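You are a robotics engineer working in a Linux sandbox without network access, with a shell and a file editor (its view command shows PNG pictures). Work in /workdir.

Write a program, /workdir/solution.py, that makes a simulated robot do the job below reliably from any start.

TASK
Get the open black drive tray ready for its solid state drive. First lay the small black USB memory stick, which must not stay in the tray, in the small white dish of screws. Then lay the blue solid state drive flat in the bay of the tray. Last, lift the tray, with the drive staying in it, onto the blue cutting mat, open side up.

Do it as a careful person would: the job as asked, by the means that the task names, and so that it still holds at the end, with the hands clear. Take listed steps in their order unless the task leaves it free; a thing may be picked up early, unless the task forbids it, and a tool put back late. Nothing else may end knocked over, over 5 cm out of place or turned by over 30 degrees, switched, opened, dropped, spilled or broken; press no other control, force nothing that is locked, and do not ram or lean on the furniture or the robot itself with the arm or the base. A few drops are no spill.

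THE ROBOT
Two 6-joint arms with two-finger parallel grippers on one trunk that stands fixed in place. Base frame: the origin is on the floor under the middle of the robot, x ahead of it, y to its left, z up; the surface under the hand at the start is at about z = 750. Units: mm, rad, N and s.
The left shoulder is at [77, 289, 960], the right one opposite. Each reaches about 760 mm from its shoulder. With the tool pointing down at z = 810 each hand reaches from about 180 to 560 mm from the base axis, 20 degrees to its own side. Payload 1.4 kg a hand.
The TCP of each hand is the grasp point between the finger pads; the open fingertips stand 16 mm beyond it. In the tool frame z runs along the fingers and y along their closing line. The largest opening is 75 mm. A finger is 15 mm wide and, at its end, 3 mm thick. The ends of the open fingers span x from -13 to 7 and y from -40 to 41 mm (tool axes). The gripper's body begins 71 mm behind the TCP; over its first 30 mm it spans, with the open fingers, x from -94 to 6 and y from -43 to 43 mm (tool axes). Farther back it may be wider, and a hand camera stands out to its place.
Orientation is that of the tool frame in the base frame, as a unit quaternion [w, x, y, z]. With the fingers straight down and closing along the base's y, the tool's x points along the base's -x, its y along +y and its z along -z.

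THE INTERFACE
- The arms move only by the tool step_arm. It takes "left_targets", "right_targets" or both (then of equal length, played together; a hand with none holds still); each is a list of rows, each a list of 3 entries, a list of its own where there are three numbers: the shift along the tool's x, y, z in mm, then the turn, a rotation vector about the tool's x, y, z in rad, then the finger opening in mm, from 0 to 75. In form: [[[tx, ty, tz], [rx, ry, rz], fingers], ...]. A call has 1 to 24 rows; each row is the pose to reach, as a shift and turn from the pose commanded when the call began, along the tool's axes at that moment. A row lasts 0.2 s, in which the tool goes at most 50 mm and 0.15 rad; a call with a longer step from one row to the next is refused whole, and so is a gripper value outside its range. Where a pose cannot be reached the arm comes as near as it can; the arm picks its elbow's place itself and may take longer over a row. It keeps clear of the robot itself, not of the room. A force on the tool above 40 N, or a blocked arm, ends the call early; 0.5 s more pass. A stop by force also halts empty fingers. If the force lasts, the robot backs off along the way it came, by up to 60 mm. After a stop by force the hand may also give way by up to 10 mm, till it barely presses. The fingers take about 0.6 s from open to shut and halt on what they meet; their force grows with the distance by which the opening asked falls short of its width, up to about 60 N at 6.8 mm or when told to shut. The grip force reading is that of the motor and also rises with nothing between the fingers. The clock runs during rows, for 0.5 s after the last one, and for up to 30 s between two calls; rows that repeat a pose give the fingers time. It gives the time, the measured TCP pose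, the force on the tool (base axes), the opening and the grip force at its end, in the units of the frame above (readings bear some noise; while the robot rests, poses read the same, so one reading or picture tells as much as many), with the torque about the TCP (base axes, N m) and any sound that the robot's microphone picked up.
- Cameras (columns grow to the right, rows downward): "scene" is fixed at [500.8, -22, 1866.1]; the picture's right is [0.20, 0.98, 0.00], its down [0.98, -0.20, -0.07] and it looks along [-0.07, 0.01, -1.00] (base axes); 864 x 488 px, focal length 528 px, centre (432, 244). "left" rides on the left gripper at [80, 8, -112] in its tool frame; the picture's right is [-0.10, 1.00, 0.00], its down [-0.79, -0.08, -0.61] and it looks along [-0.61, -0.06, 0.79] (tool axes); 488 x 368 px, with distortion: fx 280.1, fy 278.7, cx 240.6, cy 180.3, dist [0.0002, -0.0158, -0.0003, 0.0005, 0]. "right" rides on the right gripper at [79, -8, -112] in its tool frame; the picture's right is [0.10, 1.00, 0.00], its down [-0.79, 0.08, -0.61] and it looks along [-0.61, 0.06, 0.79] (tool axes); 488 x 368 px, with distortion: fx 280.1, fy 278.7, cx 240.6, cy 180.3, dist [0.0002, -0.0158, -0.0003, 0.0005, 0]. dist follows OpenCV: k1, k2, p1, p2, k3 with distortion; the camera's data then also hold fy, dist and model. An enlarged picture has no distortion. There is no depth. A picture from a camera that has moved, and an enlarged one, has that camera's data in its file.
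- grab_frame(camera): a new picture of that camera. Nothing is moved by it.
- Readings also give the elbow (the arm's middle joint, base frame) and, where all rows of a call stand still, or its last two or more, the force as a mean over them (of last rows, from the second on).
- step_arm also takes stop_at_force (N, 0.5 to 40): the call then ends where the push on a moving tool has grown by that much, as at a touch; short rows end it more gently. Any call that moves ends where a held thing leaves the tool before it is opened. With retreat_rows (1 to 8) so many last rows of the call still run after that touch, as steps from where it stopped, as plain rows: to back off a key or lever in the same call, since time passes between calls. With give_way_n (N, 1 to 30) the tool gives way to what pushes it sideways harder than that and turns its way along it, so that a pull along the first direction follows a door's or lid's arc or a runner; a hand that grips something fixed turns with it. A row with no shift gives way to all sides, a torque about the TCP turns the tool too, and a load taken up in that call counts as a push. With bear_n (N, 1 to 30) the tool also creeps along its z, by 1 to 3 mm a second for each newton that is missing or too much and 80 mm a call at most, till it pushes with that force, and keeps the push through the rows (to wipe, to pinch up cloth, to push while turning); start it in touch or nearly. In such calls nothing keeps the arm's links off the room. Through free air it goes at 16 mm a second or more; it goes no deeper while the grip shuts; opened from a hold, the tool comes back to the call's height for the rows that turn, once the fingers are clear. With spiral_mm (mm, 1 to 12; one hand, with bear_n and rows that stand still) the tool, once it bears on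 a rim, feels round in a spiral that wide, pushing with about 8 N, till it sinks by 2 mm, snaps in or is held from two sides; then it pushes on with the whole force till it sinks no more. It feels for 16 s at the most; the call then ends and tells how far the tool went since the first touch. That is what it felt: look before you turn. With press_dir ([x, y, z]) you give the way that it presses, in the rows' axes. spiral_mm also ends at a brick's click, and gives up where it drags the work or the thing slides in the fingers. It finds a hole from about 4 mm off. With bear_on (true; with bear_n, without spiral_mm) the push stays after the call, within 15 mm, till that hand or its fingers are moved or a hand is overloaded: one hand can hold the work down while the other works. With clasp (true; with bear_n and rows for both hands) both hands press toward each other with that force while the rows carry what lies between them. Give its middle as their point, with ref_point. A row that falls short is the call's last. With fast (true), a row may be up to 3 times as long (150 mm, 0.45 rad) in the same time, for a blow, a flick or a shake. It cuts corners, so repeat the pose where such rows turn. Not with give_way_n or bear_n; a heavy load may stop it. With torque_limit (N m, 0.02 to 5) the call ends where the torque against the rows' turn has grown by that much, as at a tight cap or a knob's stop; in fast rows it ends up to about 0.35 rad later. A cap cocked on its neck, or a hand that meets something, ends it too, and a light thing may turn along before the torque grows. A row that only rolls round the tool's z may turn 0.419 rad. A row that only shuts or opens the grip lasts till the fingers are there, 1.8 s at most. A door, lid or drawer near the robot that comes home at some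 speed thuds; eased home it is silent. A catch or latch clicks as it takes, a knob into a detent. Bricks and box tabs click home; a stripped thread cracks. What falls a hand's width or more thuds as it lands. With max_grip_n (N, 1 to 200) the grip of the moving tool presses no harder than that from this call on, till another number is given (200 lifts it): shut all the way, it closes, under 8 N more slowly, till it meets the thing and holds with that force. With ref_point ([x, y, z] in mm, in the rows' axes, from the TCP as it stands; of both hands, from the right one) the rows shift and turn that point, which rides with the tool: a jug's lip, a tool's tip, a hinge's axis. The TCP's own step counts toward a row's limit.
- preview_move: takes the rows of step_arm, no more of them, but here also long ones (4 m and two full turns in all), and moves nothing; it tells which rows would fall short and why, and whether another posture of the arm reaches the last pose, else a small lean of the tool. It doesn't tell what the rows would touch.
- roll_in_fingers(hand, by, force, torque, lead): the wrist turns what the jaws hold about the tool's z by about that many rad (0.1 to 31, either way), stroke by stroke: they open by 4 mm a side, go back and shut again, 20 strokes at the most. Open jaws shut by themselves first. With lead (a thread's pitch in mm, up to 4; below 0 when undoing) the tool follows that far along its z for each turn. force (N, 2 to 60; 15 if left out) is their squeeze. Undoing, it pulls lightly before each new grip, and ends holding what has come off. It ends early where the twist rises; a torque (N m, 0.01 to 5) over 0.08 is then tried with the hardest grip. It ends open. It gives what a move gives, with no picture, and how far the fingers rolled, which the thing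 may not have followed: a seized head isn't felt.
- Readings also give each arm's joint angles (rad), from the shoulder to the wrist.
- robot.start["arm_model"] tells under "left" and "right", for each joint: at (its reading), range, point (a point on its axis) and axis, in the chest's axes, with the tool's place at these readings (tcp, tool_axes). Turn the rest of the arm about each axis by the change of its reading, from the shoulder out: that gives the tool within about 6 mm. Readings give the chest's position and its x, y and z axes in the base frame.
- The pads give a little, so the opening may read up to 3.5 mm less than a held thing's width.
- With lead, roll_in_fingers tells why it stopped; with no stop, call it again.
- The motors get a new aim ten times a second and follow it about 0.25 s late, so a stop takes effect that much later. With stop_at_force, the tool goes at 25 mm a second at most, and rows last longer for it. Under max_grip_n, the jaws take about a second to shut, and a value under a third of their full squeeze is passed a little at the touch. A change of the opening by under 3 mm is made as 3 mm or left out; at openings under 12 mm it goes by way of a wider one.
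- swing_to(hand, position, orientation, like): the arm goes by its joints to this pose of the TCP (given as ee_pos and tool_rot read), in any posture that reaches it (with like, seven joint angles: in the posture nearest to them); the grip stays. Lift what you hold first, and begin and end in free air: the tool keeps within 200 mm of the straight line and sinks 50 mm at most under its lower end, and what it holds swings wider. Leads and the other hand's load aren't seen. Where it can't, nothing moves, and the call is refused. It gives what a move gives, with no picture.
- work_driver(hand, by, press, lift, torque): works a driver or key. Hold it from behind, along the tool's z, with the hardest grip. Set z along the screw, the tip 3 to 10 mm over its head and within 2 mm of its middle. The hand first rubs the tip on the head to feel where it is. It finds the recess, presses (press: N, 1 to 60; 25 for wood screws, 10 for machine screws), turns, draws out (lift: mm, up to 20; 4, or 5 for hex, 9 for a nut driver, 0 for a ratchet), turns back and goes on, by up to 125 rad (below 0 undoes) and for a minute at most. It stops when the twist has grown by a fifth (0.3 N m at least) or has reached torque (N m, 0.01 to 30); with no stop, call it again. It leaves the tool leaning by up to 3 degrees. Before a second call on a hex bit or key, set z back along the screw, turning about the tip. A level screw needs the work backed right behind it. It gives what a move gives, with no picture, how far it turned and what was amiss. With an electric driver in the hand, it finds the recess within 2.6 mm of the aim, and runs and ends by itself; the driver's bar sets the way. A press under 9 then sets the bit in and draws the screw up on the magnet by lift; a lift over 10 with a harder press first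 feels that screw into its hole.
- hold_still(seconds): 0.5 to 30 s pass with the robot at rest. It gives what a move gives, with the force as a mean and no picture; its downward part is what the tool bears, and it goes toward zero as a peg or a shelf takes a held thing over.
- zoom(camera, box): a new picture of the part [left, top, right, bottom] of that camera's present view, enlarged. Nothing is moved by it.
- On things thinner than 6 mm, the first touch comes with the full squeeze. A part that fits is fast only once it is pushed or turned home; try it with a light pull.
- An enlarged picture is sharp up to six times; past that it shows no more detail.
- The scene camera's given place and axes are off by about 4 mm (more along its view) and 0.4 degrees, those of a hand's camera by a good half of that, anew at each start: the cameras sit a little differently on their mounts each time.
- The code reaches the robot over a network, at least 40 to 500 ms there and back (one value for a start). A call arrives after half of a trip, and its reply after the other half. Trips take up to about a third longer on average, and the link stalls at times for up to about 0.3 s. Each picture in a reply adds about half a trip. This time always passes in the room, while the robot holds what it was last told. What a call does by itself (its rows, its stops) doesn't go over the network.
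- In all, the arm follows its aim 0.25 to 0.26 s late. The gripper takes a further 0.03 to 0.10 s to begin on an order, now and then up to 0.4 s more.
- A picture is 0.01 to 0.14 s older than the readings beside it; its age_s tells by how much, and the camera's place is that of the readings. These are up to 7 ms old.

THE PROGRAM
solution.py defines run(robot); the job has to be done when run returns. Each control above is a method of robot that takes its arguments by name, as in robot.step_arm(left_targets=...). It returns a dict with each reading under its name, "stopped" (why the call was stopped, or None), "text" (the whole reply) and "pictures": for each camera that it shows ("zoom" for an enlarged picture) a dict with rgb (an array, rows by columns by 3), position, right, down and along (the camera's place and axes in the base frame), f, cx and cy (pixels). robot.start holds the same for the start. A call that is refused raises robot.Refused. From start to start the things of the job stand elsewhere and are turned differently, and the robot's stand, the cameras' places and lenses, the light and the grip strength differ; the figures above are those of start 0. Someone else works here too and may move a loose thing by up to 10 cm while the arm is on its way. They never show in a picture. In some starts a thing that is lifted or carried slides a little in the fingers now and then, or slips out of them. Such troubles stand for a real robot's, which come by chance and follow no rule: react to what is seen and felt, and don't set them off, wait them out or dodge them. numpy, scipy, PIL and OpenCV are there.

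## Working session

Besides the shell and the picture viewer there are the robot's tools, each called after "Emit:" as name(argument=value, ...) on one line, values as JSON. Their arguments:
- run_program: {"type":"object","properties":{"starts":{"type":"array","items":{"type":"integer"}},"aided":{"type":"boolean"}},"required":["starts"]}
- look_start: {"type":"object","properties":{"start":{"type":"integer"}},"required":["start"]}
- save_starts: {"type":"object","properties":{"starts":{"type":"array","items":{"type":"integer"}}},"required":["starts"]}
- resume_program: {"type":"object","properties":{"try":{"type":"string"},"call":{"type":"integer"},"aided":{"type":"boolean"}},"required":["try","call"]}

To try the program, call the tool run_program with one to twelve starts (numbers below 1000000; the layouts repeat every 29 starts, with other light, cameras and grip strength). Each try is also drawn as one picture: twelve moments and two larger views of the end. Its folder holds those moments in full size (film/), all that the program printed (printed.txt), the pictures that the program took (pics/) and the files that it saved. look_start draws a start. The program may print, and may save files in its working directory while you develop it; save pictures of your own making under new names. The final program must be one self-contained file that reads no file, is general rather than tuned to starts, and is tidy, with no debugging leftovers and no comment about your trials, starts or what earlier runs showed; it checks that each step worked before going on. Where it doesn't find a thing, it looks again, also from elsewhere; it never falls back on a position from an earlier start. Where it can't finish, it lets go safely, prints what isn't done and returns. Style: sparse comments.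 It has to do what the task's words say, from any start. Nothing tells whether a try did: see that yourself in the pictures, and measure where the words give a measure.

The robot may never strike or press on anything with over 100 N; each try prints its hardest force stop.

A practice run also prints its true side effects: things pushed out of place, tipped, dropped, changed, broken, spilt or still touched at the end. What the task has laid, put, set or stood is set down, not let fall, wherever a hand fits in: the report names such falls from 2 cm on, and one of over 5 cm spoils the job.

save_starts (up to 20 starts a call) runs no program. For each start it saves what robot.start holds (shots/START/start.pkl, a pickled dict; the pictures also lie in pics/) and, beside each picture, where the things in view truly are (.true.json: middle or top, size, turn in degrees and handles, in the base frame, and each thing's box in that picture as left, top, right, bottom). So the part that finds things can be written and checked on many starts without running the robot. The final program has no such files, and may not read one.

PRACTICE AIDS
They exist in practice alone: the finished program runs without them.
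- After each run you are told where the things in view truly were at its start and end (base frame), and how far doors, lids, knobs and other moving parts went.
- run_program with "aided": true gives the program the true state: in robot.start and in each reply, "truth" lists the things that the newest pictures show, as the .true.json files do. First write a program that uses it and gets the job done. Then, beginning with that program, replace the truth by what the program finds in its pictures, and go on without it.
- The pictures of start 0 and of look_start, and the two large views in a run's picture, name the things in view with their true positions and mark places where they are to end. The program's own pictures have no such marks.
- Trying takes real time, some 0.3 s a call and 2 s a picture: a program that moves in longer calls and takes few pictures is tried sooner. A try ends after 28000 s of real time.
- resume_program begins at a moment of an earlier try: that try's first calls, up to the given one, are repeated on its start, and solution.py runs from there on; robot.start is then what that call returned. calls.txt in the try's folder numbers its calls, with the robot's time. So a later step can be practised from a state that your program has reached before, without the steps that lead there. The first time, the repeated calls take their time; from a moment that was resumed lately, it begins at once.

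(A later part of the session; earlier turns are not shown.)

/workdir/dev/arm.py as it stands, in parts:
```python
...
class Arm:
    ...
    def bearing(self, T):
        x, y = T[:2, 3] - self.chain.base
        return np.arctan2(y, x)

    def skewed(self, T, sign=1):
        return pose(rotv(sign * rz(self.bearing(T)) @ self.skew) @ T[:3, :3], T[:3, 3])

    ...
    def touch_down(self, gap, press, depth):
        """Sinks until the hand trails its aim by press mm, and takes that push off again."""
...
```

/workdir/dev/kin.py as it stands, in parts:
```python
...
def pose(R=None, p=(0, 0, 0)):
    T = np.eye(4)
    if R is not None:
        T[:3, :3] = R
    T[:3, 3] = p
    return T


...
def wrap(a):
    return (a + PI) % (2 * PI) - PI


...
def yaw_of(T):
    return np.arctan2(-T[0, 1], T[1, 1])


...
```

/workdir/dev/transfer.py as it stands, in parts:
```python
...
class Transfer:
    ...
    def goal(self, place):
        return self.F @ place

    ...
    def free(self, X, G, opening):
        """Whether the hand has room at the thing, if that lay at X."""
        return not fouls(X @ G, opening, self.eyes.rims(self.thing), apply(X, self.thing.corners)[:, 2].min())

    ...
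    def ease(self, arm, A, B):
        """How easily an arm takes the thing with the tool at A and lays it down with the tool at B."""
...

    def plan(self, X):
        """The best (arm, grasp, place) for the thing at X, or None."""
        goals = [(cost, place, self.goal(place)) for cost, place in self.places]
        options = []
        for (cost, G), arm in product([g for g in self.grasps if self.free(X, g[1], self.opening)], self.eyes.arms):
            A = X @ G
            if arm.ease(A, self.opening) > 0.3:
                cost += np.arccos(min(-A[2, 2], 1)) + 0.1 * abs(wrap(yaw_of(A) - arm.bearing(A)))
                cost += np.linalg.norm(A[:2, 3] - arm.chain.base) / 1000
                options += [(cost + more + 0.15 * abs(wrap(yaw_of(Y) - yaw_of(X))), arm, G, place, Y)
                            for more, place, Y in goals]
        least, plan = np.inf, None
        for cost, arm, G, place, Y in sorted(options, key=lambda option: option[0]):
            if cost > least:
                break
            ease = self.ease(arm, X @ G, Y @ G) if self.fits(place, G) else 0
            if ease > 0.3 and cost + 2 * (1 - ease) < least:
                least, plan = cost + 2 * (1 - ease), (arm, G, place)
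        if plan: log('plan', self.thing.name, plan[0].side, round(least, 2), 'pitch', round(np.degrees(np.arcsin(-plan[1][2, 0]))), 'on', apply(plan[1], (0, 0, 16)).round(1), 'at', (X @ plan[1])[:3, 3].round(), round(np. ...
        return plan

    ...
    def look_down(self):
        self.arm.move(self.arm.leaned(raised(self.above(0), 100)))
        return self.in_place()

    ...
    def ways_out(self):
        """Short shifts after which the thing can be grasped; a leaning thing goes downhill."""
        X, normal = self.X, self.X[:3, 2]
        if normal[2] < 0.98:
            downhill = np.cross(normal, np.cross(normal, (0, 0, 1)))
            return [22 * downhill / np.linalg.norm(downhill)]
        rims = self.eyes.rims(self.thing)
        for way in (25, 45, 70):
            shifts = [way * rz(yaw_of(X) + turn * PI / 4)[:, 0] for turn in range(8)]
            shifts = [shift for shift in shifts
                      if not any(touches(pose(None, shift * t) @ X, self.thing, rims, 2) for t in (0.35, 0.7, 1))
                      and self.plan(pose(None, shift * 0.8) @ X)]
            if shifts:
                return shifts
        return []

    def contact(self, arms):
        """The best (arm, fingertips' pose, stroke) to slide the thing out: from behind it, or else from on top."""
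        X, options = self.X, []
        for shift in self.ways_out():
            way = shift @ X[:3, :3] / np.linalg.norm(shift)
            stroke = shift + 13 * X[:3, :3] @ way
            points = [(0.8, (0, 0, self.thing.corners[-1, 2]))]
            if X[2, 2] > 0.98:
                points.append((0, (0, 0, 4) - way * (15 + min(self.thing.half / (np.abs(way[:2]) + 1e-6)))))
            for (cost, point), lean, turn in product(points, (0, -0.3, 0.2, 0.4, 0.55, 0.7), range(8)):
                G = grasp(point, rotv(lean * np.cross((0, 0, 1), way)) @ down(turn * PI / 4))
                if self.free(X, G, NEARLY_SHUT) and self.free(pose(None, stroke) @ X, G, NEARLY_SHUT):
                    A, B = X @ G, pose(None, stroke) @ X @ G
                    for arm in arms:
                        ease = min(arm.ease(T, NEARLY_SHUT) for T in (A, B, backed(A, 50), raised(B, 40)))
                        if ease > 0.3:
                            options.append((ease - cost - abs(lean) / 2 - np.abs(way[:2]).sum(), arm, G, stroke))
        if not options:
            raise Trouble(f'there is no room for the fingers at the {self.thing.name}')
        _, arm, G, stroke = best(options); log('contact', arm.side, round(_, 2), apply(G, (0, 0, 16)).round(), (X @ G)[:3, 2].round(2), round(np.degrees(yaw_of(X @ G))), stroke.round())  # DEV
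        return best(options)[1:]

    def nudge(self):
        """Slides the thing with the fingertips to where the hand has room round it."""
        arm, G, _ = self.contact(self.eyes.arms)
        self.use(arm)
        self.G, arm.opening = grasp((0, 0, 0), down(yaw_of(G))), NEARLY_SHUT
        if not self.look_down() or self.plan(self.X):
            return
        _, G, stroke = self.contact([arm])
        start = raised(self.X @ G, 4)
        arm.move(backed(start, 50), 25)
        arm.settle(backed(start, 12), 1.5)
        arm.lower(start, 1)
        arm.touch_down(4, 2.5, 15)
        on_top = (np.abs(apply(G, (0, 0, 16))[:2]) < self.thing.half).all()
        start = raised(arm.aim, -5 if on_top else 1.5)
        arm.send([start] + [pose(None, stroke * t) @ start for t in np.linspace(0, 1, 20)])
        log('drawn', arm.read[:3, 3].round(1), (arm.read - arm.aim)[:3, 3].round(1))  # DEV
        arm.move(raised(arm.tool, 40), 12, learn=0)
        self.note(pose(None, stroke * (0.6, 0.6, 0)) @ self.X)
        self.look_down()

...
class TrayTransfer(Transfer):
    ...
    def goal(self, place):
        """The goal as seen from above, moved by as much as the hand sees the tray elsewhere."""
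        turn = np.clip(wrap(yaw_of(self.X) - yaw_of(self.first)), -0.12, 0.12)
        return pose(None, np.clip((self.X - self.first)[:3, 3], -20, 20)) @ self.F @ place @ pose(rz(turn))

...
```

```bash
cd /workdir/dev; cat kin.py view.py shapes.py track.py; cat build.py
```

```text
from itertools import dropwhile, product

import cv2
import numpy as np

PI = np.pi


def rotv(v):
    return cv2.Rodrigues(np.asarray(v, float))[0]


def logm(R):
    w = np.array([R[2, 1] - R[1, 2], R[0, 2] - R[2, 0], R[1, 0] - R[0, 1]]) / 2
    s, c = np.linalg.norm(w), (np.trace(R) - 1) / 2
    if c < -0.99:
        return cv2.Rodrigues(np.ascontiguousarray(R))[0].ravel()
    return w if s < 1e-9 else w / s * np.arctan2(s, c)


def rz(a):
    return rotv([0, 0, a])


def pose(R=None, p=(0, 0, 0)):
    T = np.eye(4)
    if R is not None:
        T[:3, :3] = R
    T[:3, 3] = p
    return T


def inv(T):
    return pose(T[:3, :3].T, -T[:3, :3].T @ T[:3, 3])


def apply(T, P):
    return np.asarray(P, float) @ T[:3, :3].T + T[:3, 3]


def wrap(a):
    return (a + PI) % (2 * PI) - PI


def nearest_rotation(M):
    u, _, vt = np.linalg.svd(M)
    return u @ vt


def quat_pose(p, q):
    w, v = q[0], np.array(q[1:], float)
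    n = np.linalg.norm(v)
    return pose(rotv(v / max(n, 1e-9) * 2 * np.arctan2(n, w)), p)


def yaw_of(T):
    return np.arctan2(-T[0, 1], T[1, 1])


def raised(T, dz):
    return pose(T[:3, :3], T[:3, 3] + (0, 0, dz))


def down(yaw, pitch=0.0):
    return rz(yaw) @ np.diag([-1.0, 1, -1]) @ rotv([0, -pitch, 0])


class Chain:
    MIDDLE = np.array([0, 0, PI / 2, 0, PI / 2, 0])

    def __init__(self, model, chest):
        use = [i for i, a in enumerate(model['axis']) if np.linalg.norm(a) > 0.5]
        self.q0 = np.array(model['at'])[use]
        self.limits = np.array(model['range'])[use]
        self.points = np.array(model['point'])[use] + chest
        axes = np.array(model['axis'])[use]
        self.axes = axes / np.linalg.norm(axes, axis=1)[:, None]
        self.T0 = pose(nearest_rotation(np.array(model['tool_axes']).T), np.array(model['tcp']) + chest)
        T, p, a = self.fk(self.MIDDLE, True)
        self.base = p[0, :2]
        self.sign = np.sign([a[0, 2], a[4, 2], a[5, 0]])
        self.R0 = np.round(T[:3, :3])
        wrist = np.array([p[4, 0], p[4, 1], p[5, 2]])
        self.wrist = apply(inv(T), wrist)
        self.shoulder = np.array([p[1, 0] - p[0, 0], p[1, 2]])
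        self.upper = p[2, 2] - p[1, 2]
        fore = p[3] - p[2]
        self.fore, self.crook = np.hypot(fore[0], fore[2]), np.arctan2(fore[2], fore[0])
        self.hand = wrist[0] - p[3, 0]

    def fk(self, q, full=False):
        T, points, axes = np.eye(4), [], []
        for p, a, d in zip(self.points, self.axes, q - self.q0):
            points.append(apply(T, p))
            axes.append(T[:3, :3] @ a)
            R = rotv(a * d)
            T = T @ pose(R, p - R @ p)
        return (T @ self.T0, np.array(points), np.array(axes)) if full else T @ self.T0

    def ik(self, T):
        """Joint angles for a pose, and how far the nearest joint is from its end (below 0: out of reach)."""
        w = apply(T, self.wrist)
        dx, dy = w[:2] - self.base
        azimuth = np.arctan2(dy, dx)
        M = rz(-azimuth) @ T[:3, :3] @ self.R0.T
        dip = np.arctan2(-M[2, 0], M[0, 0])
        swing = np.arcsin(np.clip(M[1, 0], -1, 1))
        roll = np.arctan2(-M[1, 2], M[1, 1])
        r = np.hypot(dx, dy) - self.hand * np.cos(dip) - self.shoulder[0]
        h = w[2] + self.hand * np.sin(dip) - self.shoulder[1]
        c = (r * r + h * h - self.upper ** 2 - self.fore ** 2) / (2 * self.upper * self.fore)
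        bend = np.arccos(np.clip(c, -1, 1))
        q2 = np.arctan2(r, h) - np.arctan2(self.fore * np.sin(bend), self.upper + self.fore * np.cos(bend))
        q3 = bend + self.crook
        q = np.array([azimuth * self.sign[0], q2, q3, dip - q2 - q3 + PI / 2,
                      PI / 2 + swing * self.sign[1], roll * self.sign[2]])
        room = min((q - self.limits[:, 0]).min(), (self.limits[:, 1] - q).min(), bend - 0.3 if c < 1 else 0.7 - c)
        return q, room
from kin import *


GREY, BLUE, TINT, CYAN = range(4)


class View:
    """A picture with its lens, its place (camera to base) and a mask of the pixels that may be used."""

    def __init__(self, pic):
        self.rgb = np.ascontiguousarray(pic['rgb'])
        self.h, self.w = self.rgb.shape[:2]
        axes = np.array([pic['right'], pic['down'], pic['along']], float).T
        self.T = pose(nearest_rotation(axes), pic['position'])
        self.f = np.array([pic['f'], pic.get('fy', pic['f'])], float)
        self.c = np.array([pic['cx'], pic['cy']], float) - 0.5
        self.dist = np.array(pic.get('dist', np.zeros(5)), float)
        r, g, b = cv2.split(self.rgb.astype(np.float32))
        self.layers = [np.log(0.35 * r + 0.5 * g + 0.15 * b + 25), np.log(b + 25), 2 * (b - g) / (b + g + 30),
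                       ((g > r + 25) & (b > r + 45) & (g > 120)).astype(np.float32)]
        self.free = np.pad(np.ones((self.h - 8, self.w - 8), np.uint8), 4)

    def pixels(self, C):
        z = np.maximum(C[..., 2], 1.0)
        x, y = np.clip(C[..., 0] / z, -1.6, 1.6), np.clip(C[..., 1] / z, -1.6, 1.6)
        if self.dist.any():
            k1, k2, p1, p2, k3 = self.dist
            r = x * x + y * y
            x, y = x * k + 2 * p1 * x * y + p2 * (r + 2 * x * x), y * k + 2 * p2 * x * y + p1 * (r + 2 * y * y)
        return np.stack([x, y], -1) * self.f + self.c

    def project(self, P):
        return self.pixels(apply(inv(self.T), P))

    def on_plane(self, uv, z):
        xy = (np.asarray(uv, float) - self.c) / self.f
        d = np.concatenate([xy, np.ones_like(xy[..., :1])], -1) @ self.T[:3, :3].T
        return self.T[:3, 3] + d * ((z - self.T[2, 3]) / d[..., 2])[..., None]

    def plan(self, image, F, xs, ys, z=0.0):
        """The image as it lies on the plane z of frame F; rows follow ys, columns xs."""
        X, Y = np.meshgrid(xs, ys)
        uv = self.project(apply(F, np.stack([X, Y, np.full_like(X, z, dtype=float)], -1))).astype(np.float32)
        return cv2.remap(image, uv[..., 0], uv[..., 1], cv2.INTER_LINEAR)

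    def hide(self, P):
        """Masks what the convex body with these corners covers."""
        hull = cv2.convexHull(np.round(self.project(P)).astype(np.int32))
        cv2.fillConvexPoly(self.free, hull, 0)
        cv2.polylines(self.free, [hull], True, 0, 7)

    def sample(self, image, uv):
        i, j = np.clip(np.round(uv).astype(int), 0, [self.w - 1, self.h - 1]).T
        return image[j, i]

    def box(self, P, least):
        """The part of the picture that shows these points, at least so many pixels across."""
        uv = np.clip(self.project(P), 0, [self.w, self.h])
        half = np.minimum(np.maximum(np.ptp(uv, axis=0), least), [self.w, self.h]) / 2
        middle = np.clip((uv.min(0) + uv.max(0)) / 2, half, [self.w, self.h] - half)
        return [int(a) for a in np.r_[middle - half, middle + half]]
from view import *


def line(a, b, z, step=4.0):
    """Edge samples (point, normal, direction) from a to b; the normal points to the right of the way."""
    a, b = np.array(a, float), np.array(b, float)
    length = np.linalg.norm(b - a)
    n = max(1, int(round(length / step)))
    d = (b - a) / length
    return np.array([[*(a + (b - a) * (k + 0.5) / n), z, d[1], -d[0], 0, d[0], d[1], 0] for k in range(n)])


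def ring(x0, x1, y0, y1, z, r=0.0, step=3.0):
    """Samples round a rectangle with rounded corners; the normals point outward."""
    gap = max(r, 1.0)
    parts = [line((x0 + gap, y0), (x1 - gap, y0), z, step), line((x1 - gap, y1), (x0 + gap, y1), z, step),
             line((x1, y0 + gap), (x1, y1 - gap), z, step), line((x0, y1 - gap), (x0, y0 + gap), z, step)]
    n = int(round(r * PI / 2 / step))
    for k, (x, y) in enumerate([(x1 - r, y1 - r), (x0 + r, y1 - r), (x0 + r, y0 + r), (x1 - r, y0 + r)]):
        for a in (k + (np.arange(n) + 0.5) / max(n, 1)) * PI / 2:
            c, s = np.cos(a), np.sin(a)
            parts.append([[x + r * c, y + r * s, z, c, s, 0, -s, c, 0]])
    return np.vstack(parts)


def block(xs, ys, zs):
    return np.array([[x, y, z] for x in xs for y in ys for z in zs], float)


class Shape:
    """The edges of a thing that stands on z = 0.

    Each group is (samples, sign, layer): sign 1 is brighter inside, -1 darker, 0 either.
    Levels are the heights whose edges serve the first search; solids are boxes that hide edges.
    mark(mean) rates the colours from 0 to 1, given mean(layer, points).
    tumbled holds the same thing's shapes when it lies on another side.
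    """

    tumbled = ()

    def __init__(self, name, size, groups, levels=(), enough=0.6, cell=2.0, yaws=PI, solids=(), mark=lambda mean: 1):
        self.name, self.levels, self.enough, self.cell, self.yaws = name, levels, enough, cell, yaws
        self.solids, self.mark = np.array(solids, float), mark
        self.P, self.N, self.D = np.hsplit(np.vstack([g[0] for g in groups]), 3)
        self.sign, self.layer = (np.concatenate([np.full(len(g[0]), g[k]) for g in groups]) for k in (1, 2))
        self.corners = block((-0.5, 0.5), (-0.5, 0.5), (0, 1)) * size
        self.half, self.radius = self.corners[-1, :2], np.hypot(*size[:2]) / 2
        self.rim = self.P[self.P[:, 2] > 10]

    def around(self, T, margin):
        return apply(T, self.corners + np.sign(self.corners) * (margin, margin, 0))

    def seen_from(self, eye):
        seen = np.ones(len(self.P), bool)
        ray = eye - self.P
        ray[np.abs(ray) < 1e-6] = 1e-6
        for box in self.solids:
            a, b = (box[0::2] + 0.25 - self.P) / ray, (box[1::2] - 0.25 - self.P) / ray
            seen &= np.maximum(np.minimum(a, b).max(1), 0) > np.maximum(a, b).min(1)
        return seen


def tray_shape(windows):
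    side, end = RIM - 0.9, RIM + 0.6
    plate, walls = block((68, 86), range(-45, 46, 15), (RIM,)), block(range(-85, 56, 20), (-48, 48), (RIM,))
    outer = [line((-88, -52.8), (59, -52.8), side), line((59, 52.8), (-88, 52.8), side),
             line((-94.7, 52), (-94.7, -52), end), line((94.3, -52), (94.3, 52), end, 3),
             line((60, -52.8), (94, -52.8), end, 3), line((94, 52.8), (60, 52.8), end, 3)]
    inner = [line((59, -51.1), (-88, -51.1), side), line((-88, 51.1), (59, 51.1), side),
             line((-93.2, -50), (-93.2, 50), end), line((60.1, 50), (60.1, -50), end, 3)]
    outer += [ring(x, x + 36, -22.8, 23.3, FLOOR, 12) for x in windows]
    return Shape('tray', (189, 106, RIM), [(np.vstack(outer), 0, GREY), (np.vstack(inner), 1, GREY)],
                 levels=(RIM, FLOOR), enough=0.52,
                 mark=lambda mean: min(1.1 - mean(CYAN, plate), (5.1 - mean(GREY, walls)) / 0.5),
                 solids=[(-88, 60, -52.8, -51.1, 0, side), (-88, 60, 51.1, 52.8, 0, side),
                         (-94.7, -93.2, -53, 53, 0, RIM), (60.1, 94.3, -52.8, 52.8, 0, RIM)])


def stick_shape(body, plug, z, mark, *more):
    """The stick with these half widths at height z."""
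    outline = np.vstack([ring(-29, 15.5, -body, body, z, 3, 2), ring(15.5, 29, -plug, plug, z - 0.3, 0, 1.5)])
    return Shape('stick', (58, 18, 9), [(outline, 0, GREY), *more], levels=(8,), enough=0.55, cell=1.0,
                 mark=lambda mean: min(mark(mean), 1.7 - 6 * mean(TINT, SHELL)))


TABLE, FLOOR, RIM = 750.0, 5.0, 31.0
BAY = pose(None, (-16.4, 0, FLOOR))
TRAY, FULL_TRAY = tray_shape((-78, -7)), tray_shape(())
BORDER, LABEL = ring(-46.5, 44, -31.5, 31.5, 7)[:, :3], ring(-39, 33, -24, 24, 7)[:, :3]
DRIVE = Shape('drive', (100, 70, 7), [
    (ring(-50, 50, -35, 35, 6.8), 1, BLUE), (ring(-43.1, 37.1, -28.1, 28.1, 7.1), 1, GREY)],
    levels=(7,), enough=0.7, mark=lambda mean: (mean(TINT, BORDER) - mean(TINT, LABEL)) / 0.2)
LIP, HOLLOW = ring(-43.7, 43.7, -30.7, 30.7, 13, 10)[:, :3], ring(-39, 39, -26, 26, 9, 8)[:, :3]
GROUND = ring(-50, 50, -37, 37, 8, 14)[:, :3]
DISH = Shape('dish', (90, 64, 13), [
    (ring(-44.6, 44.6, -31.6, 31.6, 13, 10.5), 1, GREY), (ring(-42.9, 42.9, -29.9, 29.9, 12.8, 9), -1, GREY)],
    levels=(13,), enough=0.6, yaws=PI / 2,
    mark=lambda mean: min((mean(GREY, LIP) - max(4.7, mean(GREY, GROUND))) / 0.6, 1.2 - 2 * mean(CYAN, HOLLOW)))
LETTERS, SHELL = block(range(-19, -1), (-1, 0, 1), (9,)), block(range(-19, -1), (-4.5, 4.5), (9,))
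PLUG, PLUG_EDGE = block(range(18, 28), (-4, 0, 4), (7,)), block(range(18, 28), (-1, 0, 1), (15,))
SHELL_EDGE = block(range(-25, 12), (-2, 0, 2), (17,))
STICK = stick_shape(8.6, 6, 7, lambda mean: 0.55 + 2 * (mean(GREY, LETTERS) - mean(GREY, SHELL)),
                    (ring(-19.7, -1.2, -2.3, 2.3, 9, 0, 1.5), 1, GREY))
STICK.tumbled = (
    stick_shape(8.6, 6, 7, lambda mean: min(0.65 + mean(GREY, PLUG) - mean(GREY, SHELL), 0.9)),
    stick_shape(4.4, 2.3, 15, lambda mean: min(0.4 + mean(GREY, PLUG_EDGE) - mean(GREY, SHELL_EDGE), 0.9)))

# A finger's far and near edge in the tool frame; y counts outward from its inner face.
FINGER = np.array([(-31.8, 0, -25), (-25, 0, -12), (-19.7, 0, -3), (-15.6, 0, 3), (-10.85, 0, 8), (-7.4, 0, 12),
                   (-3.7, 0, 15.5), (1.2, 0.3, 16), (5.8, 0.1, 16), (7, 2.4, 15), (7, 3.6, 10), (7, 5, 2),
                   (7, 6.4, -6), (7, 7.4, -12), (7, 12.6, -25)])


def fingers(gap):
    """The outline of both fingers as a hand's camera sees it."""
    samples = []
    for side in (-1, 1):
        outline = (FINGER + [0, gap / 2 + 0.14, 0]) * [1, side, 1]
        for k, (a, b) in enumerate(zip(outline, outline[1:])):
            outward = (0, -side, 0) if k < 6 else (0, 0, 1) if k < 8 else (0, side, 0.5)
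            n = int(np.linalg.norm(b - a) / 1.2) * (3 if k in (6, 7, 8) else 1)
            samples += [[*(a + (b - a) * (i + 0.5) / n), *outward, *(b - a)] for i in range(n)]
    return Shape('fingers', (0, 0, 0), [(np.array(samples), -1, GREY)])
from shapes import *


def search(view, shape, F, reach, yaws, count):
    """Likely poses of a shape that stands on frame F's plane within reach (x, y) of its origin."""
    cell = shape.cell
    half = int(shape.radius / cell) + 2
    nx, ny = (int(r / cell) + half for r in reach)
    xs, ys = ((np.arange(3 * (2 * n + 1)) - 3 * n - 1) * cell / 3 for n in (nx, ny))
    image = cv2.GaussianBlur(view.layers[shape.layer[0]], (0, 0), 0.8)
    fields = []
    for z in shape.levels:
        plan = view.plan(image, F, xs, ys, z)
        gx, gy = cv2.Sobel(plan, -1, 1, 0) / 8, cv2.Sobel(plan, -1, 0, 1) / 8
        weight = cv2.erode(view.plan(view.free, F, xs, ys, z), None) / (gx * gx + gy * gy + (0.012 * cell) ** 2)
        for part in ((gx * gx - gy * gy) * weight, 2 * gx * gy * weight):
            part = cv2.resize(part.astype(np.float32), (2 * nx + 1, 2 * ny + 1), interpolation=cv2.INTER_AREA)
            fields.append(cv2.GaussianBlur(part, (0, 0), 1.0))
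    fields = np.dstack(fields)
    peaks = []
    for yaw in np.arange(-yaws, yaws, 2.6 * cell / shape.radius):
        P, N = shape.P @ rz(yaw).T, shape.N @ rz(yaw).T
        template = np.zeros((2 * half + 1, 2 * half + 1, fields.shape[2]), np.float32)
        for k, z in enumerate(shape.levels):
            use = np.abs(P[:, 2] - z) < 1.5
            i, j = np.round(P[use, :2].T / cell).astype(int) + half
            np.add.at(template, (j, i, 2 * k), N[use, 0] ** 2 - N[use, 1] ** 2)
            np.add.at(template, (j, i, 2 * k + 1), 2 * N[use, 0] * N[use, 1])
        score = cv2.matchTemplate(fields, template, cv2.TM_CCORR) / len(P)
        for _ in range(4):
            _, top, _, (i, j) = cv2.minMaxLoc(score)
            x, y = (i + half - nx) * cell, (j + half - ny) * cell
            peaks.append((top * (1 + marked(view, shape, F @ pose(rz(yaw), (x, y, 0)))), x, y, yaw))
            cv2.circle(score, (i, j), 4, -1, -1)
    found = []
    for peak in sorted(peaks, reverse=True):
        if all(np.hypot(peak[1] - o[1], peak[2] - o[2]) > 3.5 * cell or abs(wrap(peak[3] - o[3])) > 0.2
               for o in found):
            found.append(peak)
            if len(found) == count:
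                break
    return [F @ pose(rz(yaw), (x, y, 0)) for _, x, y, yaw in found]


def marked(view, shape, T):
    """How well the shape's colours show at this pose, from 0 to 1."""
    def mean(layer, P):
        uv = view.project(apply(T, P))
        free = view.sample(view.free, uv)
        return float(view.sample(view.layers[layer], uv) @ free) / max(int(free.sum()), 1)
    return np.clip(shape.mark(mean), 0, 1)


def edge_offsets(view, uv, normal, sign, layer, span):
    """For each sample: how far along its normal the strongest edges lie (pixels), and their strengths."""
    step = 0.5 if span < 8 else 1.0
    t = np.arange(-int(span / step) - 4, int(span / step) + 5) * step
    along = normal[:, ::-1] * [1, -1]
    profile = np.zeros((len(uv), len(t)), np.float32)
    for k in np.unique(layer):
        use = layer == k
        for s in (-2, -1, 0, 1, 2):
            Q = ((uv + along * s)[use, None] + normal[use, None] * t[:, None]).astype(np.float32)
            profile[use] += cv2.remap(view.layers[k], Q[..., 0], Q[..., 1], cv2.INTER_LINEAR,
                                      borderMode=cv2.BORDER_REPLICATE) / 5
    slope = np.gradient(cv2.GaussianBlur(profile, (0, 1), 0.7 / step), step, axis=1)
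    slope = np.where(sign[:, None] == 0, np.abs(slope), np.maximum(-slope * sign[:, None], 0))
    left, mid, right, t = slope[:, 2:-4], slope[:, 3:-3], slope[:, 4:-2], t[3:-3]
    peak = mid * ((mid >= left) & (mid > right))
    offset = t + step * np.clip((left - right) / np.minimum(2 * (left - 2 * mid + right), -1e-9), -0.5, 0.5)
    order = np.argsort(-peak, axis=1)[:, :4]
    peak, offset = np.take_along_axis(peak, order, 1), np.take_along_axis(offset, order, 1)
    return offset, peak ** 2 / (peak ** 2 + 0.015 ** 2) * np.sqrt(peak / (peak[:, :1] + 1e-6))


def solve_edges(A, offset, strength, slack, pull, width, guesses):
    """The step x for which most samples meet an edge (A x = offset), sought from several guesses."""
    stiff = np.diag(slack ** -2)
    spread = np.linalg.cholesky(np.linalg.inv(A.T @ A / len(A) * 6 / (0.4 * width) ** 2 + stiff))
    x = np.random.default_rng(0).normal(size=(guesses, A.shape[1])) @ spread.T
    x[0] = 0
    for sigma in np.geomspace(max(0.25 * width, 1.0), 0.9, 9):
        w = strength * np.exp(-0.5 * ((offset - (x @ A.T)[..., None]) / sigma) ** 2)
        w /= (w.sum(-1, keepdims=True) + 0.3) * (2.5 * sigma) ** 2
        H = (A.T * w.sum(-1)[:, None]) @ A + stiff
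        x = np.linalg.solve(H, ((w * offset).sum(-1) @ A + stiff @ pull)[..., None])[..., 0]
    met = (strength * np.exp(-0.5 * ((offset - (x @ A.T)[..., None]) / 1.2) ** 2)).max(-1).mean(-1)
    k = np.argmax(met - 0.003 * (((x - pull) / slack) ** 2).sum(1))
    return x[k], met[k]


def fit(view, shape, T, slack, spans=(4.5, 2, 1, 0.75), least=0.2):
    """Moves a pose until the shape's edges lie on the picture's; returns a score and the pose.

    slack is the expected error along and about the shape's own axes, spans are search widths in cells,
    least is the share of the edges that must show.
    """
    prior, slack, score = T, np.array(slack, float), 0.0
    for span in spans:
        C = inv(view.T) @ T
        uv = view.pixels(apply(C, shape.P))
        use = shape.seen_from(inv(C)[:3, 3]) & (view.sample(view.free, uv) > 0)
        if use.mean() < least or C[2, 3] < 50:
            return 0.0, T
        P, uv = shape.P[use], uv[use]
        J = np.stack([view.pixels(apply(C, P + e * 0.1)) - uv for e in np.eye(3)], -1) * 10
        normal = np.einsum('nij,nj->ni', J, shape.D[use])[:, ::-1] * [1, -1]
        outward = np.sign(np.einsum('ni,nij,nj->n', normal, J, shape.N[use]))
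        normal *= (outward / (np.linalg.norm(normal, axis=1) + 1e-9))[:, None]
        g = np.einsum('ni,nij->nj', normal, J)
        width = max(3.0, span * shape.cell * view.f[0] / C[2, 3])
        offset, strength = edge_offsets(view, uv, normal, shape.sign[use], shape.layer[use], width)
        E = inv(T) @ prior
        x, score = solve_edges(np.hstack([g, np.cross(P, g)]), offset, strength, slack,
                               np.r_[E[:3, 3], logm(E[:3, :3])], width, 24 if span > 1.5 else 1)
        T = T @ pose(rotv(x[3:]), x[:3])
        score *= min(1.0, 0.8 + use.mean() - least)
    others = [fit(view, other, prior, slack, spans, least) for other in shape.tumbled]
    return best([(score * marked(view, shape, T), T)] + others)


def best(options):
    return max(options, key=lambda option: option[0])


def locate(view, shape, F, reach, slack, yaws=PI, count=5):
    """The best fit (score, pose) of a shape on frame F's plane."""
    return best(fit(view, shape, T, slack) for T in search(view, shape, F, reach, min(yaws, shape.yaws), count))


def find_mat(view):
    """The blue mat's frame and half sizes, or None."""
    hue, saturation, value = cv2.split(cv2.cvtColor(cv2.blur(view.rgb, (3, 3)), cv2.COLOR_RGB2HSV))
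    blue = (hue > 85) & (hue < 110) & (saturation > 50) & (value > 110)
    if blue.sum() < 2000:
        return None
    blue &= (value > 0.7 * np.median(value[blue])) & (saturation > 0.5 * np.median(saturation[blue]))
    blue = cv2.morphologyEx(blue.astype(np.uint8), cv2.MORPH_CLOSE, np.ones((3, 3)))
    blue = cv2.morphologyEx(blue, cv2.MORPH_OPEN, np.ones((7, 7)))
    outlines = cv2.findContours(blue, cv2.RETR_EXTERNAL, cv2.CHAIN_APPROX_SIMPLE)[0]
    if not outlines:
        return None
    P = view.on_plane(max(outlines, key=cv2.contourArea)[:, 0], TABLE + 3)
    (x, y), size, angle = cv2.minAreaRect(P[:, :2].astype(np.float32))
    return (pose(rz(np.radians(angle)), (x, y, TABLE + 3)), np.array(size) / 2) if min(size) > 180 else None
import sys,re
main=sys.argv[1]; dev='dev' in sys.argv[2:]; drop=[a for a in sys.argv[2:] if a.startswith('{')]
out=[]
for f in ['kin','view','shapes','track','arm']+(['eyes','transfer'] if main=='job' else [])+[main]+(['devlog'] if dev else [])+(['hook'] if drop else []):
    s=open(f'/workdir/dev/{f}.py').read()
    s=re.sub(r'(?m)^from \w+ import \*\n','',s)
    if not dev: s=re.sub(r'(?m)^.*# DEV\n','',s)
    out.append(s.strip('\n'))
if drop: out.append('DROP = '+drop[0])
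if 'stop' in sys.argv: out.append('''_round = Job.clear_hands
def clear_hands(self):
    _round(self)
    if HOOK['done'] == set(DROP):
        t = self.eyes.seen['tray']; v = self.eyes.overhead(t[:2, 3], (150, 150)); log('after', view=v, shape=TRAY, T=t); raise SystemExit
Job.clear_hands = clear_hands
_run2 = run
def run(robot):
    try: _run2(robot)
    except SystemExit: pass''')
open('/workdir/solution.py','w').write('\n\n\n'.join(out)+'\n')
```

```bash
cd /workdir/dev; ls ../runs | tail -12; d=$(ls -d ../runs/017*94* | head -1); echo $d; ls $d; grep -v -E "^(\S+ )*(drift|area|close)" $d/dev.txt | grep -n -E "contact|plan|drawn|touch|sight|stopped|felt" | head -80; cat $d/printed.txt | head -30
```

```text
016_start25
016_start30
016_start36
016_start54
016_start7
017_start25
017_start36
017_start54
017_start65
017_start7
017_start83
017_start94
../runs/017_start94
calls.txt
dev.txt
film
film.png
log.pkl
pics
printed.txt
solution.py
4:9 9s plan stick right 0.54 pitch 0 on [-5.   0.   2.5] at [343. -69. 774.] 118 to [ 395. -217.  758.] 105 ease 1.0
6:14 25s sight dish 0.81 shift [8.3 3.5 1.4] tilt [1.9 0.9] @[ 403.4 -213.8  751.4] -72.4
7:16 28s sight tray 0.9 shift [ 4.7  9.6 -0.3] tilt [ 0.6 -0.8] @[362.7 -46.  749.7] 30.6
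9:19 30s sight tray 0.88 shift [0.9 0.1 0. ] tilt [-0.  -0.2] @[364.9 -47.5 749.6] 30.6
12:22 32s sight tray 0.92 shift [ 1.  -0.8 -0.1] tilt [ 0.  -0.1] @[365.8 -48.5 749.5] 30.4
28:38 49s touch 5.652996481189007 0.8 [ 408.8 -220.6  774. ]
29:39 50s touch 3 3.6 [ 409.  -221.   773.8]
35:50 65s plan drive left 1.61 pitch 0 on [0. 0. 1.] at [248. 123. 767.] -90 to [343. -63. 755.] 28 ease 0.45
36:50 65s plan drive left 0.51 pitch 0 on [0. 0. 1.] at [265. 162. 767.] -90 to [343. -63. 755.] 28 ease 1.0
37:50 65s plan drive left 1.55 pitch 0 on [0. 0. 1.] at [248. 202. 767.] -90 to [343. -63. 755.] 28 ease 0.47
38:50 65s contact left -0.92 [0. 1. 7.] [-0.2   0.   -0.98] 0 [83. -0.  0.]
40:56 82s sight drive 0.95 shift [ 8.3 -7.9  2.4] tilt [-4.2  2.5] @[216.9 154.5 752.4] 88.4
41:56 82s plan drive right 2.18 pitch 8 on [0.6 0.  1.8] at [244. 157. 769.] 88 to [343. -63. 755.] 28 ease 0.36
42:56 82s contact left -1.0 [-0.  2.  7.] [-0.39  0.01 -0.92] -92 [58. -2. -0.]
44:61 96s touch 6.5 -0.7 [211.8 160.6 770.8]
45:62 98s touch 3 1.0 [211.8 160.6 769.5]
46:63 98s touch 3 3.3 [211.9 160.7 768.8]
47:65 104s drawn [253.9 164.5 767.4] [-14.    5.2   6.6]
48:68 111s sight drive 0.99 shift [-16.2   0.1   1.3] tilt [-0.4  0.4] @[227.1 158.7 753.1] 89.7
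49:68 111s plan drive right 2.13 pitch 8 on [0.6 0.  1.8] at [246. 158. 771.] 90 to [343. -63. 755.] 28 ease 0.39
50:68 111s contact left -0.45 [-0. 53.  4.] [-0.64  0.   -0.76] -90 [38. -0. -0.]
51:70 117s sight drive 0.99 shift [-1.9 -9.6  1.9] tilt [-0.2  0.9] @[224.3 149.8 755.1] 89.8
52:70 117s plan drive right 1.66 pitch 0 on [0. 0. 1.] at [249. 126. 772.] 90 to [343. -63. 755.] 28 ease 0.51
53:70 117s plan drive left 0.73 pitch 0 on [0. 0. 1.] at [260. 152. 772.] -90 to [343. -63. 755.] 28 ease 0.89
54:70 117s plan drive right 1.9 pitch 15 on [1.  0.  2.5] at [249. 174. 773.] 90 to [343. -63. 755.] 28 ease 0.6
55:70 117s contact left -0.61 [-0. 53.  4.] [-0.64  0.   -0.76] -90 [58. -0. -0.]
57:74 126s touch 6.5 -0.5 [180.1 152.6 768.2]
58:75 128s touch 3 -0.1 [180.  152.5 765.6]
59:76 129s touch 3 -0.9 [179.2 152.4 761.8]
60:77 130s touch 3 -0.1 [179.7 152.2 759.6]
61:78 131s touch 3 -0.3 [179.5 152.9 756.4]
62:79 132s touch 3 2.4 [179.1 152.7 756.1]
63:79 132s PRINT nothing was felt under the hand
68:86 143s plan drive right 3.88 pitch 30 on [-30.    0.    3.9] at [246. 124. 768.] 91 to [343. -63. 755.] 28 ease 0.32
69:86 143s contact left -0.53 [ 0. 53.  4.] [-0.64 -0.02 -0.76] 91 [38.  1.  0.]
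71:87 151s PRINT the left arm stopped short: out of reach
76:93 156s plan drive right 3.88 pitch 30 on [-30.    0.    3.9] at [246. 124. 768.] 91 to [343. -63. 755.] 28 ease 0.32
77:93 156s contact left -0.68 [ 0. 53.  4.] [-0.64 -0.02 -0.76] 91 [38.  1.  0.]
79:94 164s PRINT the left arm stopped short: out of reach
84:100 169s plan drive right 3.88 pitch 30 on [-30.    0.    3.9] at [246. 124. 768.] 91 to [343. -63. 755.] 28 ease 0.32
85:100 169s contact left -0.83 [ 0. 53.  4.] [-0.64 -0.02 -0.76] 91 [38.  1.  0.]
87:101 177s PRINT the left arm stopped short: out of reach
92:107 182s plan drive right 3.88 pitch 30 on [-30.    0.    3.9] at [246. 124. 768.] 91 to [343. -63. 755.] 28 ease 0.32
93:107 182s contact left -0.98 [-0. 53.  4.] [-0.64 -0.02 -0.76] 91 [38.  1.  0.]
95:108 190s PRINT the left arm stopped short: out of reach
100:114 195s plan drive right 3.88 pitch 30 on [-30.    0.    3.9] at [246. 124. 768.] 91 to [343. -63. 755.] 28 ease 0.32
101:114 195s contact left -1.0 [0. 2. 7.] [-0.39 -0.01 -0.92] -89 [38.  1.  0.]
102:117 208s sight drive 0.99 shift [-1.2 -9.   4.7] tilt [ 0.1 -0. ] @[223.8 152.3 754.7] 89.8
103:117 208s plan drive right 1.65 pitch 8 on [0.6 0.  1.8] at [249. 125. 772.] 90 to [343. -63. 755.] 28 ease 0.61
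104:117 208s plan drive right 1.09 pitch 15 on [1.  0.  2.5] at [260. 149. 773.] 90 to [343. -63. 755.] 28 ease 1.0
105:117 208s plan drive right 1.87 pitch 15 on [1.  0.  2.5] at [250. 175. 773.] 90 to [343. -63. 755.] 28 ease 0.62
106:117 208s contact left -1.0 [-0.  2.  7.] [-0.39  0.   -0.92] -90 [58. -0. -0.]
108:122 217s touch 6.5 -0.8 [228.3 154.3 770.8]
109:123 218s touch 3 1.1 [228.2 154.4 769.7]
110:124 219s touch 3 3.7 [228.  154.3 769.3]
111:126 224s drawn [274.  156.1 768.5] [-8.   4.2  2.8]
112:129 228s sight drive 0.99 shift [-21.1   0.1   0.4] tilt [-0.1 -0.2] @[237.7 152.3 755.1] 91.9
113:129 228s plan drive right 1.56 pitch 8 on [0.6 0.  1.8] at [252. 137. 773.] 92 to [343. -63. 755.] 28 ease 0.67
114:129 228s plan drive right 1.1 pitch 15 on [1.  0.  2.5] at [258. 149. 773.] 92 to [343. -63. 755.] 28 ease 1.0
115:129 228s plan drive right 1.86 pitch 15 on [1.  0.  2.5] at [251. 163. 773.] 92 to [343. -63. 755.] 28 ease 0.62
116:129 228s contact left -0.41 [-0. 53.  4.] [-0.64 -0.02 -0.76] -88 [38.  1. -0.]
117:131 230s sight drive 0.99 shift [-0.8 -1.  -0.3] tilt [-0.2  0.1] @[236.8 150.9 754.9] 92.1
118:131 230s plan drive right 1.74 pitch 8 on [0.6 0.  1.8] at [251. 136. 773.] 92 to [343. -63. 755.] 28 ease 0.58
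119:131 230s plan drive right 1.11 pitch 15 on [1.  0.  2.5] at [256. 149. 773.] 92 to [343. -63. 755.] 28 ease 0.99
120:131 230s plan drive right 2.04 pitch 15 on [1.  0.  2.5] at [250. 163. 773.] 92 to [343. -63. 755.] 28 ease 0.53
121:131 230s contact left -0.47 [-0. 53.  4.] [-0.64 -0.02 -0.76] -88 [38.  1. -0.]
123:135 239s touch 6.5 1.8 [193.1 151.  769.3]
124:136 240s touch 3 1.4 [193.6 150.4 765.9]
125:137 241s touch 3 2.4 [194.1 149.9 763.9]
126:138 242s touch 3 1.8 [193.2 150.7 760.3]
127:139 243s touch 3 2.0 [193.5 150.  757.5]
128:140 244s touch 3 4.0 [193.3 150.3 756.5]
129:142 250s drawn [225.9 149.6 762.2] [-2.9  0.5  1.4]
130:145 254s sight drive 0.99 shift [-1.  -0.2  0.2] tilt [-0.1  0. ] @[258.2 151.7 755.1] 93.5
131:145 254s plan drive right 1.1 pitch 15 on [1.  0.  2.5] at [258. 149. 773.] 93 to [343. -63. 755.] 28 ease 1.0
132:150 270s sight tray 0.91 shift [ 3.7  7.1 -1.9] tilt [ 0.6 -0.2] @[361.5 -48.5 748.1] 30.6
133:152 274s sight drive 0.99 shift [ 8.8 15.5 -1.8] tilt [ 0.  -1.3] @[266.8 167.3 753.3] 98.2
134:154 276s sight drive 0.99 shift [ 2.6 -0.  -0.1] tilt [-0.2 -0.2] @[269.5 164.6 752.8] 97.8
136:156 277s sight drive 0.98 shift [ 0.  -0.1 -0. ] tilt [-0.1  0. ] @[269.4 164.4 752.8] 97.8
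151:174 299s touch 6.684183715949075 2.6 [346.7 -58.8 772.5]
nothing was felt under the hand
the left arm stopped short: out of reach
the left arm stopped short: out of reach
the left arm stopped short: out of reach
the left arm stopped short: out of reach
```

```bash
cd /workdir/dev; mkdir -p old/v16; cp kin.py view.py shapes.py track.py arm.py eyes.py transfer.py job.py old/v16/
python3 - <<'E'
import re
s=open('transfer.py').read()
s=s.replace('''    def plan(self, X):
        """The best (arm, grasp, place) for the thing at X, or None."""
        goals = [(cost, place, self.goal(place)) for cost, place in self.places]
        options = []
        for (cost, G), arm in product([g for g in self.grasps if self.free(X, g[1], self.opening)], self.eyes.arms):
            A = X @ G
            if arm.ease(A, self.opening) > 0.3:
''','''    def plan(self, X, spare=0.0):
        """The best (arm, grasp, place) for the thing at X, or None; spare asks for more reach and room."""
        goals = [(cost, place, self.goal(place)) for cost, place in self.places]
        grips = [(cost, G) for cost, G in self.grasps if self.free(X, G, self.opening + 10 * spare)]
        options = []
        for (cost, G), arm in product(grips, self.eyes.arms):
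            A = X @ G
            if arm.ease(A, self.opening) > 0.3:
''')
s=s.replace("if ease > 0.3 and cost + 2 * (1 - ease) < least:","if ease > 0.3 + spare and cost + 2 * (1 - ease) < least:")
s=s.replace("and self.plan(pose(None, shift * 0.8) @ X)]","and self.plan(pose(None, shift * 0.8) @ X, 0.3)]")
s=s.replace("if not self.look_down() or self.plan(self.X):","if not self.look_down() or self.plan(self.X, 0.3):")
s=s.replace('''                        if ease > 0.3:
                            options.append((ease - cost - abs(lean) / 2 - np.abs(way[:2]).sum(), arm, G, stroke))
''','''                        awkward = abs(lean) / 2 + 0.2 * arm.twist(A) + np.abs(way[:2]).sum()
                        if ease > 0.3:
                            options.append((ease - cost - awkward, arm, G, stroke))
''')
s=s.replace("0.1 * abs(wrap(yaw_of(A) - arm.bearing(A)))","0.1 * arm.twist(A)")
s=s.replace("arm.touch_down(4, 2.5, 15)","arm.touch_down(4, 2.5, 27)")
open('transfer.py','w').write(s)
s=open('arm.py').read()
s=s.replace('''    def skewed(self, T, sign=1):''','''    def twist(self, T):
        return abs(wrap(yaw_of(T) - self.bearing(T)))

    def skewed(self, T, sign=1):''')
open('arm.py','w').write(s)
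E
diff old/v16/transfer.py transfer.py; cat dry.py | head -60; python3 build.py job dev
```

```text
89,90c89,90
<     def plan(self, X):
<         """The best (arm, grasp, place) for the thing at X, or None."""
---
>     def plan(self, X, spare=0.0):
>         """The best (arm, grasp, place) for the thing at X, or None; spare asks for more reach and room."""
91a92
>         grips = [(cost, G) for cost, G in self.grasps if self.free(X, G, self.opening + 10 * spare)]
93c94
<         for (cost, G), arm in product([g for g in self.grasps if self.free(X, g[1], self.opening)], self.eyes.arms):
---
>         for (cost, G), arm in product(grips, self.eyes.arms):
96c97
<                 cost += np.arccos(min(-A[2, 2], 1)) + 0.1 * abs(wrap(yaw_of(A) - arm.bearing(A)))
---
>                 cost += np.arccos(min(-A[2, 2], 1)) + 0.1 * arm.twist(A)
105c106
<             if ease > 0.3 and cost + 2 * (1 - ease) < least:
---
>             if ease > 0.3 + spare and cost + 2 * (1 - ease) < least:
158c159
<                       and self.plan(pose(None, shift * 0.8) @ X)]
---
>                       and self.plan(pose(None, shift * 0.8) @ X, 0.3)]
177a179
>                         awkward = abs(lean) / 2 + 0.2 * arm.twist(A) + np.abs(way[:2]).sum()
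179c181
<                             options.append((ease - cost - abs(lean) / 2 - np.abs(way[:2]).sum(), arm, G, stroke))
---
>                             options.append((ease - cost - awkward, arm, G, stroke))
190c192
<         if not self.look_down() or self.plan(self.X):
---
>         if not self.look_down() or self.plan(self.X, 0.3):
197c199
<         arm.touch_down(4, 2.5, 15)
---
>         arm.touch_down(4, 2.5, 27)
import sys,time; sys.path.insert(0,'/workdir/dev')
from util import *
import transfer, eyes as EY, arm as AR, collections
from transfer import *
for m in (transfer,EY,AR): m.log=lambda *a,**k:(print('      ',*a) if a[0]=='contact' else None)
class S: n=0
AR.LOG=[]; AR.SPY=[S]
class R: pass
worst=[]
def send(self,aims,**o):
    import traceback
    who='/'.join(f.name for f in traceback.extract_stack()[1:-2])
    room=min(self.chain.ik(T)[1] for T in aims); ease=min(self.ease(self.skewed(T),self.opening) for T in aims); z=min(T[2,3] for T in aims)
    st=[inv(a)@b for a,b in zip([self.aim]+aims,aims)]
    big=max(max(np.linalg.norm(D[:3,3])/50,np.linalg.norm(logm(D[:3,:3]))/.15) for D in st)
    if room<0.04 or ease<0.1 or big>0.97: print('   ',CUR,who,self.side,'room %.2f ease %.2f big %.2f'%(room,ease,big),aims[-1][:3,3].round())
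    self.aim=self.read=aims[-1]
Arm.send=send; Arm.FRICTION=Arm.FRICTION*0
Arm.touch_down=lambda *a:None
def cal(self,b):
    toward=self.bearing(b); T = pose(down(toward, 0.45), (*b[:2, 3], TABLE + 130) - 190 * rz(toward)[:, 0])
    while self.ease(T) < 1 and T[0, 3] > 350: T[:3, 3] -= 10 * rz(toward)[:, 0]
    self.move(T); self.calibrated=True
Arm.calibrate=cal
Eyes.sight=lambda self,arm,shape,X,cover=None:X
Eyes.sight_at=lambda self,arm,shape,X,*a:X
Transfer.watch_load=Transfer.check_grip=lambda self:None
Transfer.aim=lambda self,h: raised(self.goal(self.place),h)@inv(self.H)
rng=np.random.default_rng(int(sys.argv[1]))
for i in (map(int,sys.argv[2:]) if sys.argv[2:] else range(29)):
    s=pickle.load(open(f'/workdir/shots/{i}/start.pkl','rb')); t=truth({'truth':json.load(open(f'/workdir/shots/{i}/pics/000_scene.true.json'))['things']})
    r=R(); r.start=s; arms=[Arm(r,'left'),Arm(r,'right')]; e=Eyes(r,arms)
    tray,drive,dish=[tpose(t[n]) for n in('enclosure tray','solid state drive','screw dish')]
    if int(sys.argv[1]):
        for T in (tray,dish,drive): T[:2,3]+=rng.normal(size=2)*8
        a=rng.uniform(0,7); drive[:2,3]+=rng.uniform(0,100)*np.array([np.cos(a),np.sin(a)])
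    m=np.array(t['blue cutting mat']['top']); e.mat=lambda:(pose(None,(m[0],m[1],753)),np.array([150,225]))
    stick=tray@pose(rz(PI/2),(-20,0,5)); CUR=(i,'park'); e.park(); e.seen.update(tray=tray,dish=dish)
    for T in (StickTransfer(e,stick,dish),DriveTransfer(e,drive,tray),TrayTransfer(e,tray)):
        CUR=(i,T.thing.name)
        p=T.plan(T.X)
        if not p: print('   ',CUR,'no plan',T.X[:2,3].round())
        elif T.thing is not FULL_TRAY and np.abs(apply(p[1],(0,0,16))-((-5,0,2.5) if T.thing is STICK else (0,0,1))).max()>3: print('   ',CUR,'on',apply(p[1],(0,0,16)).round(1))
        try: T.run()
        except Trouble as x: print('   ',CUR,x,T.X[:2,3].round())
        e.park()
```

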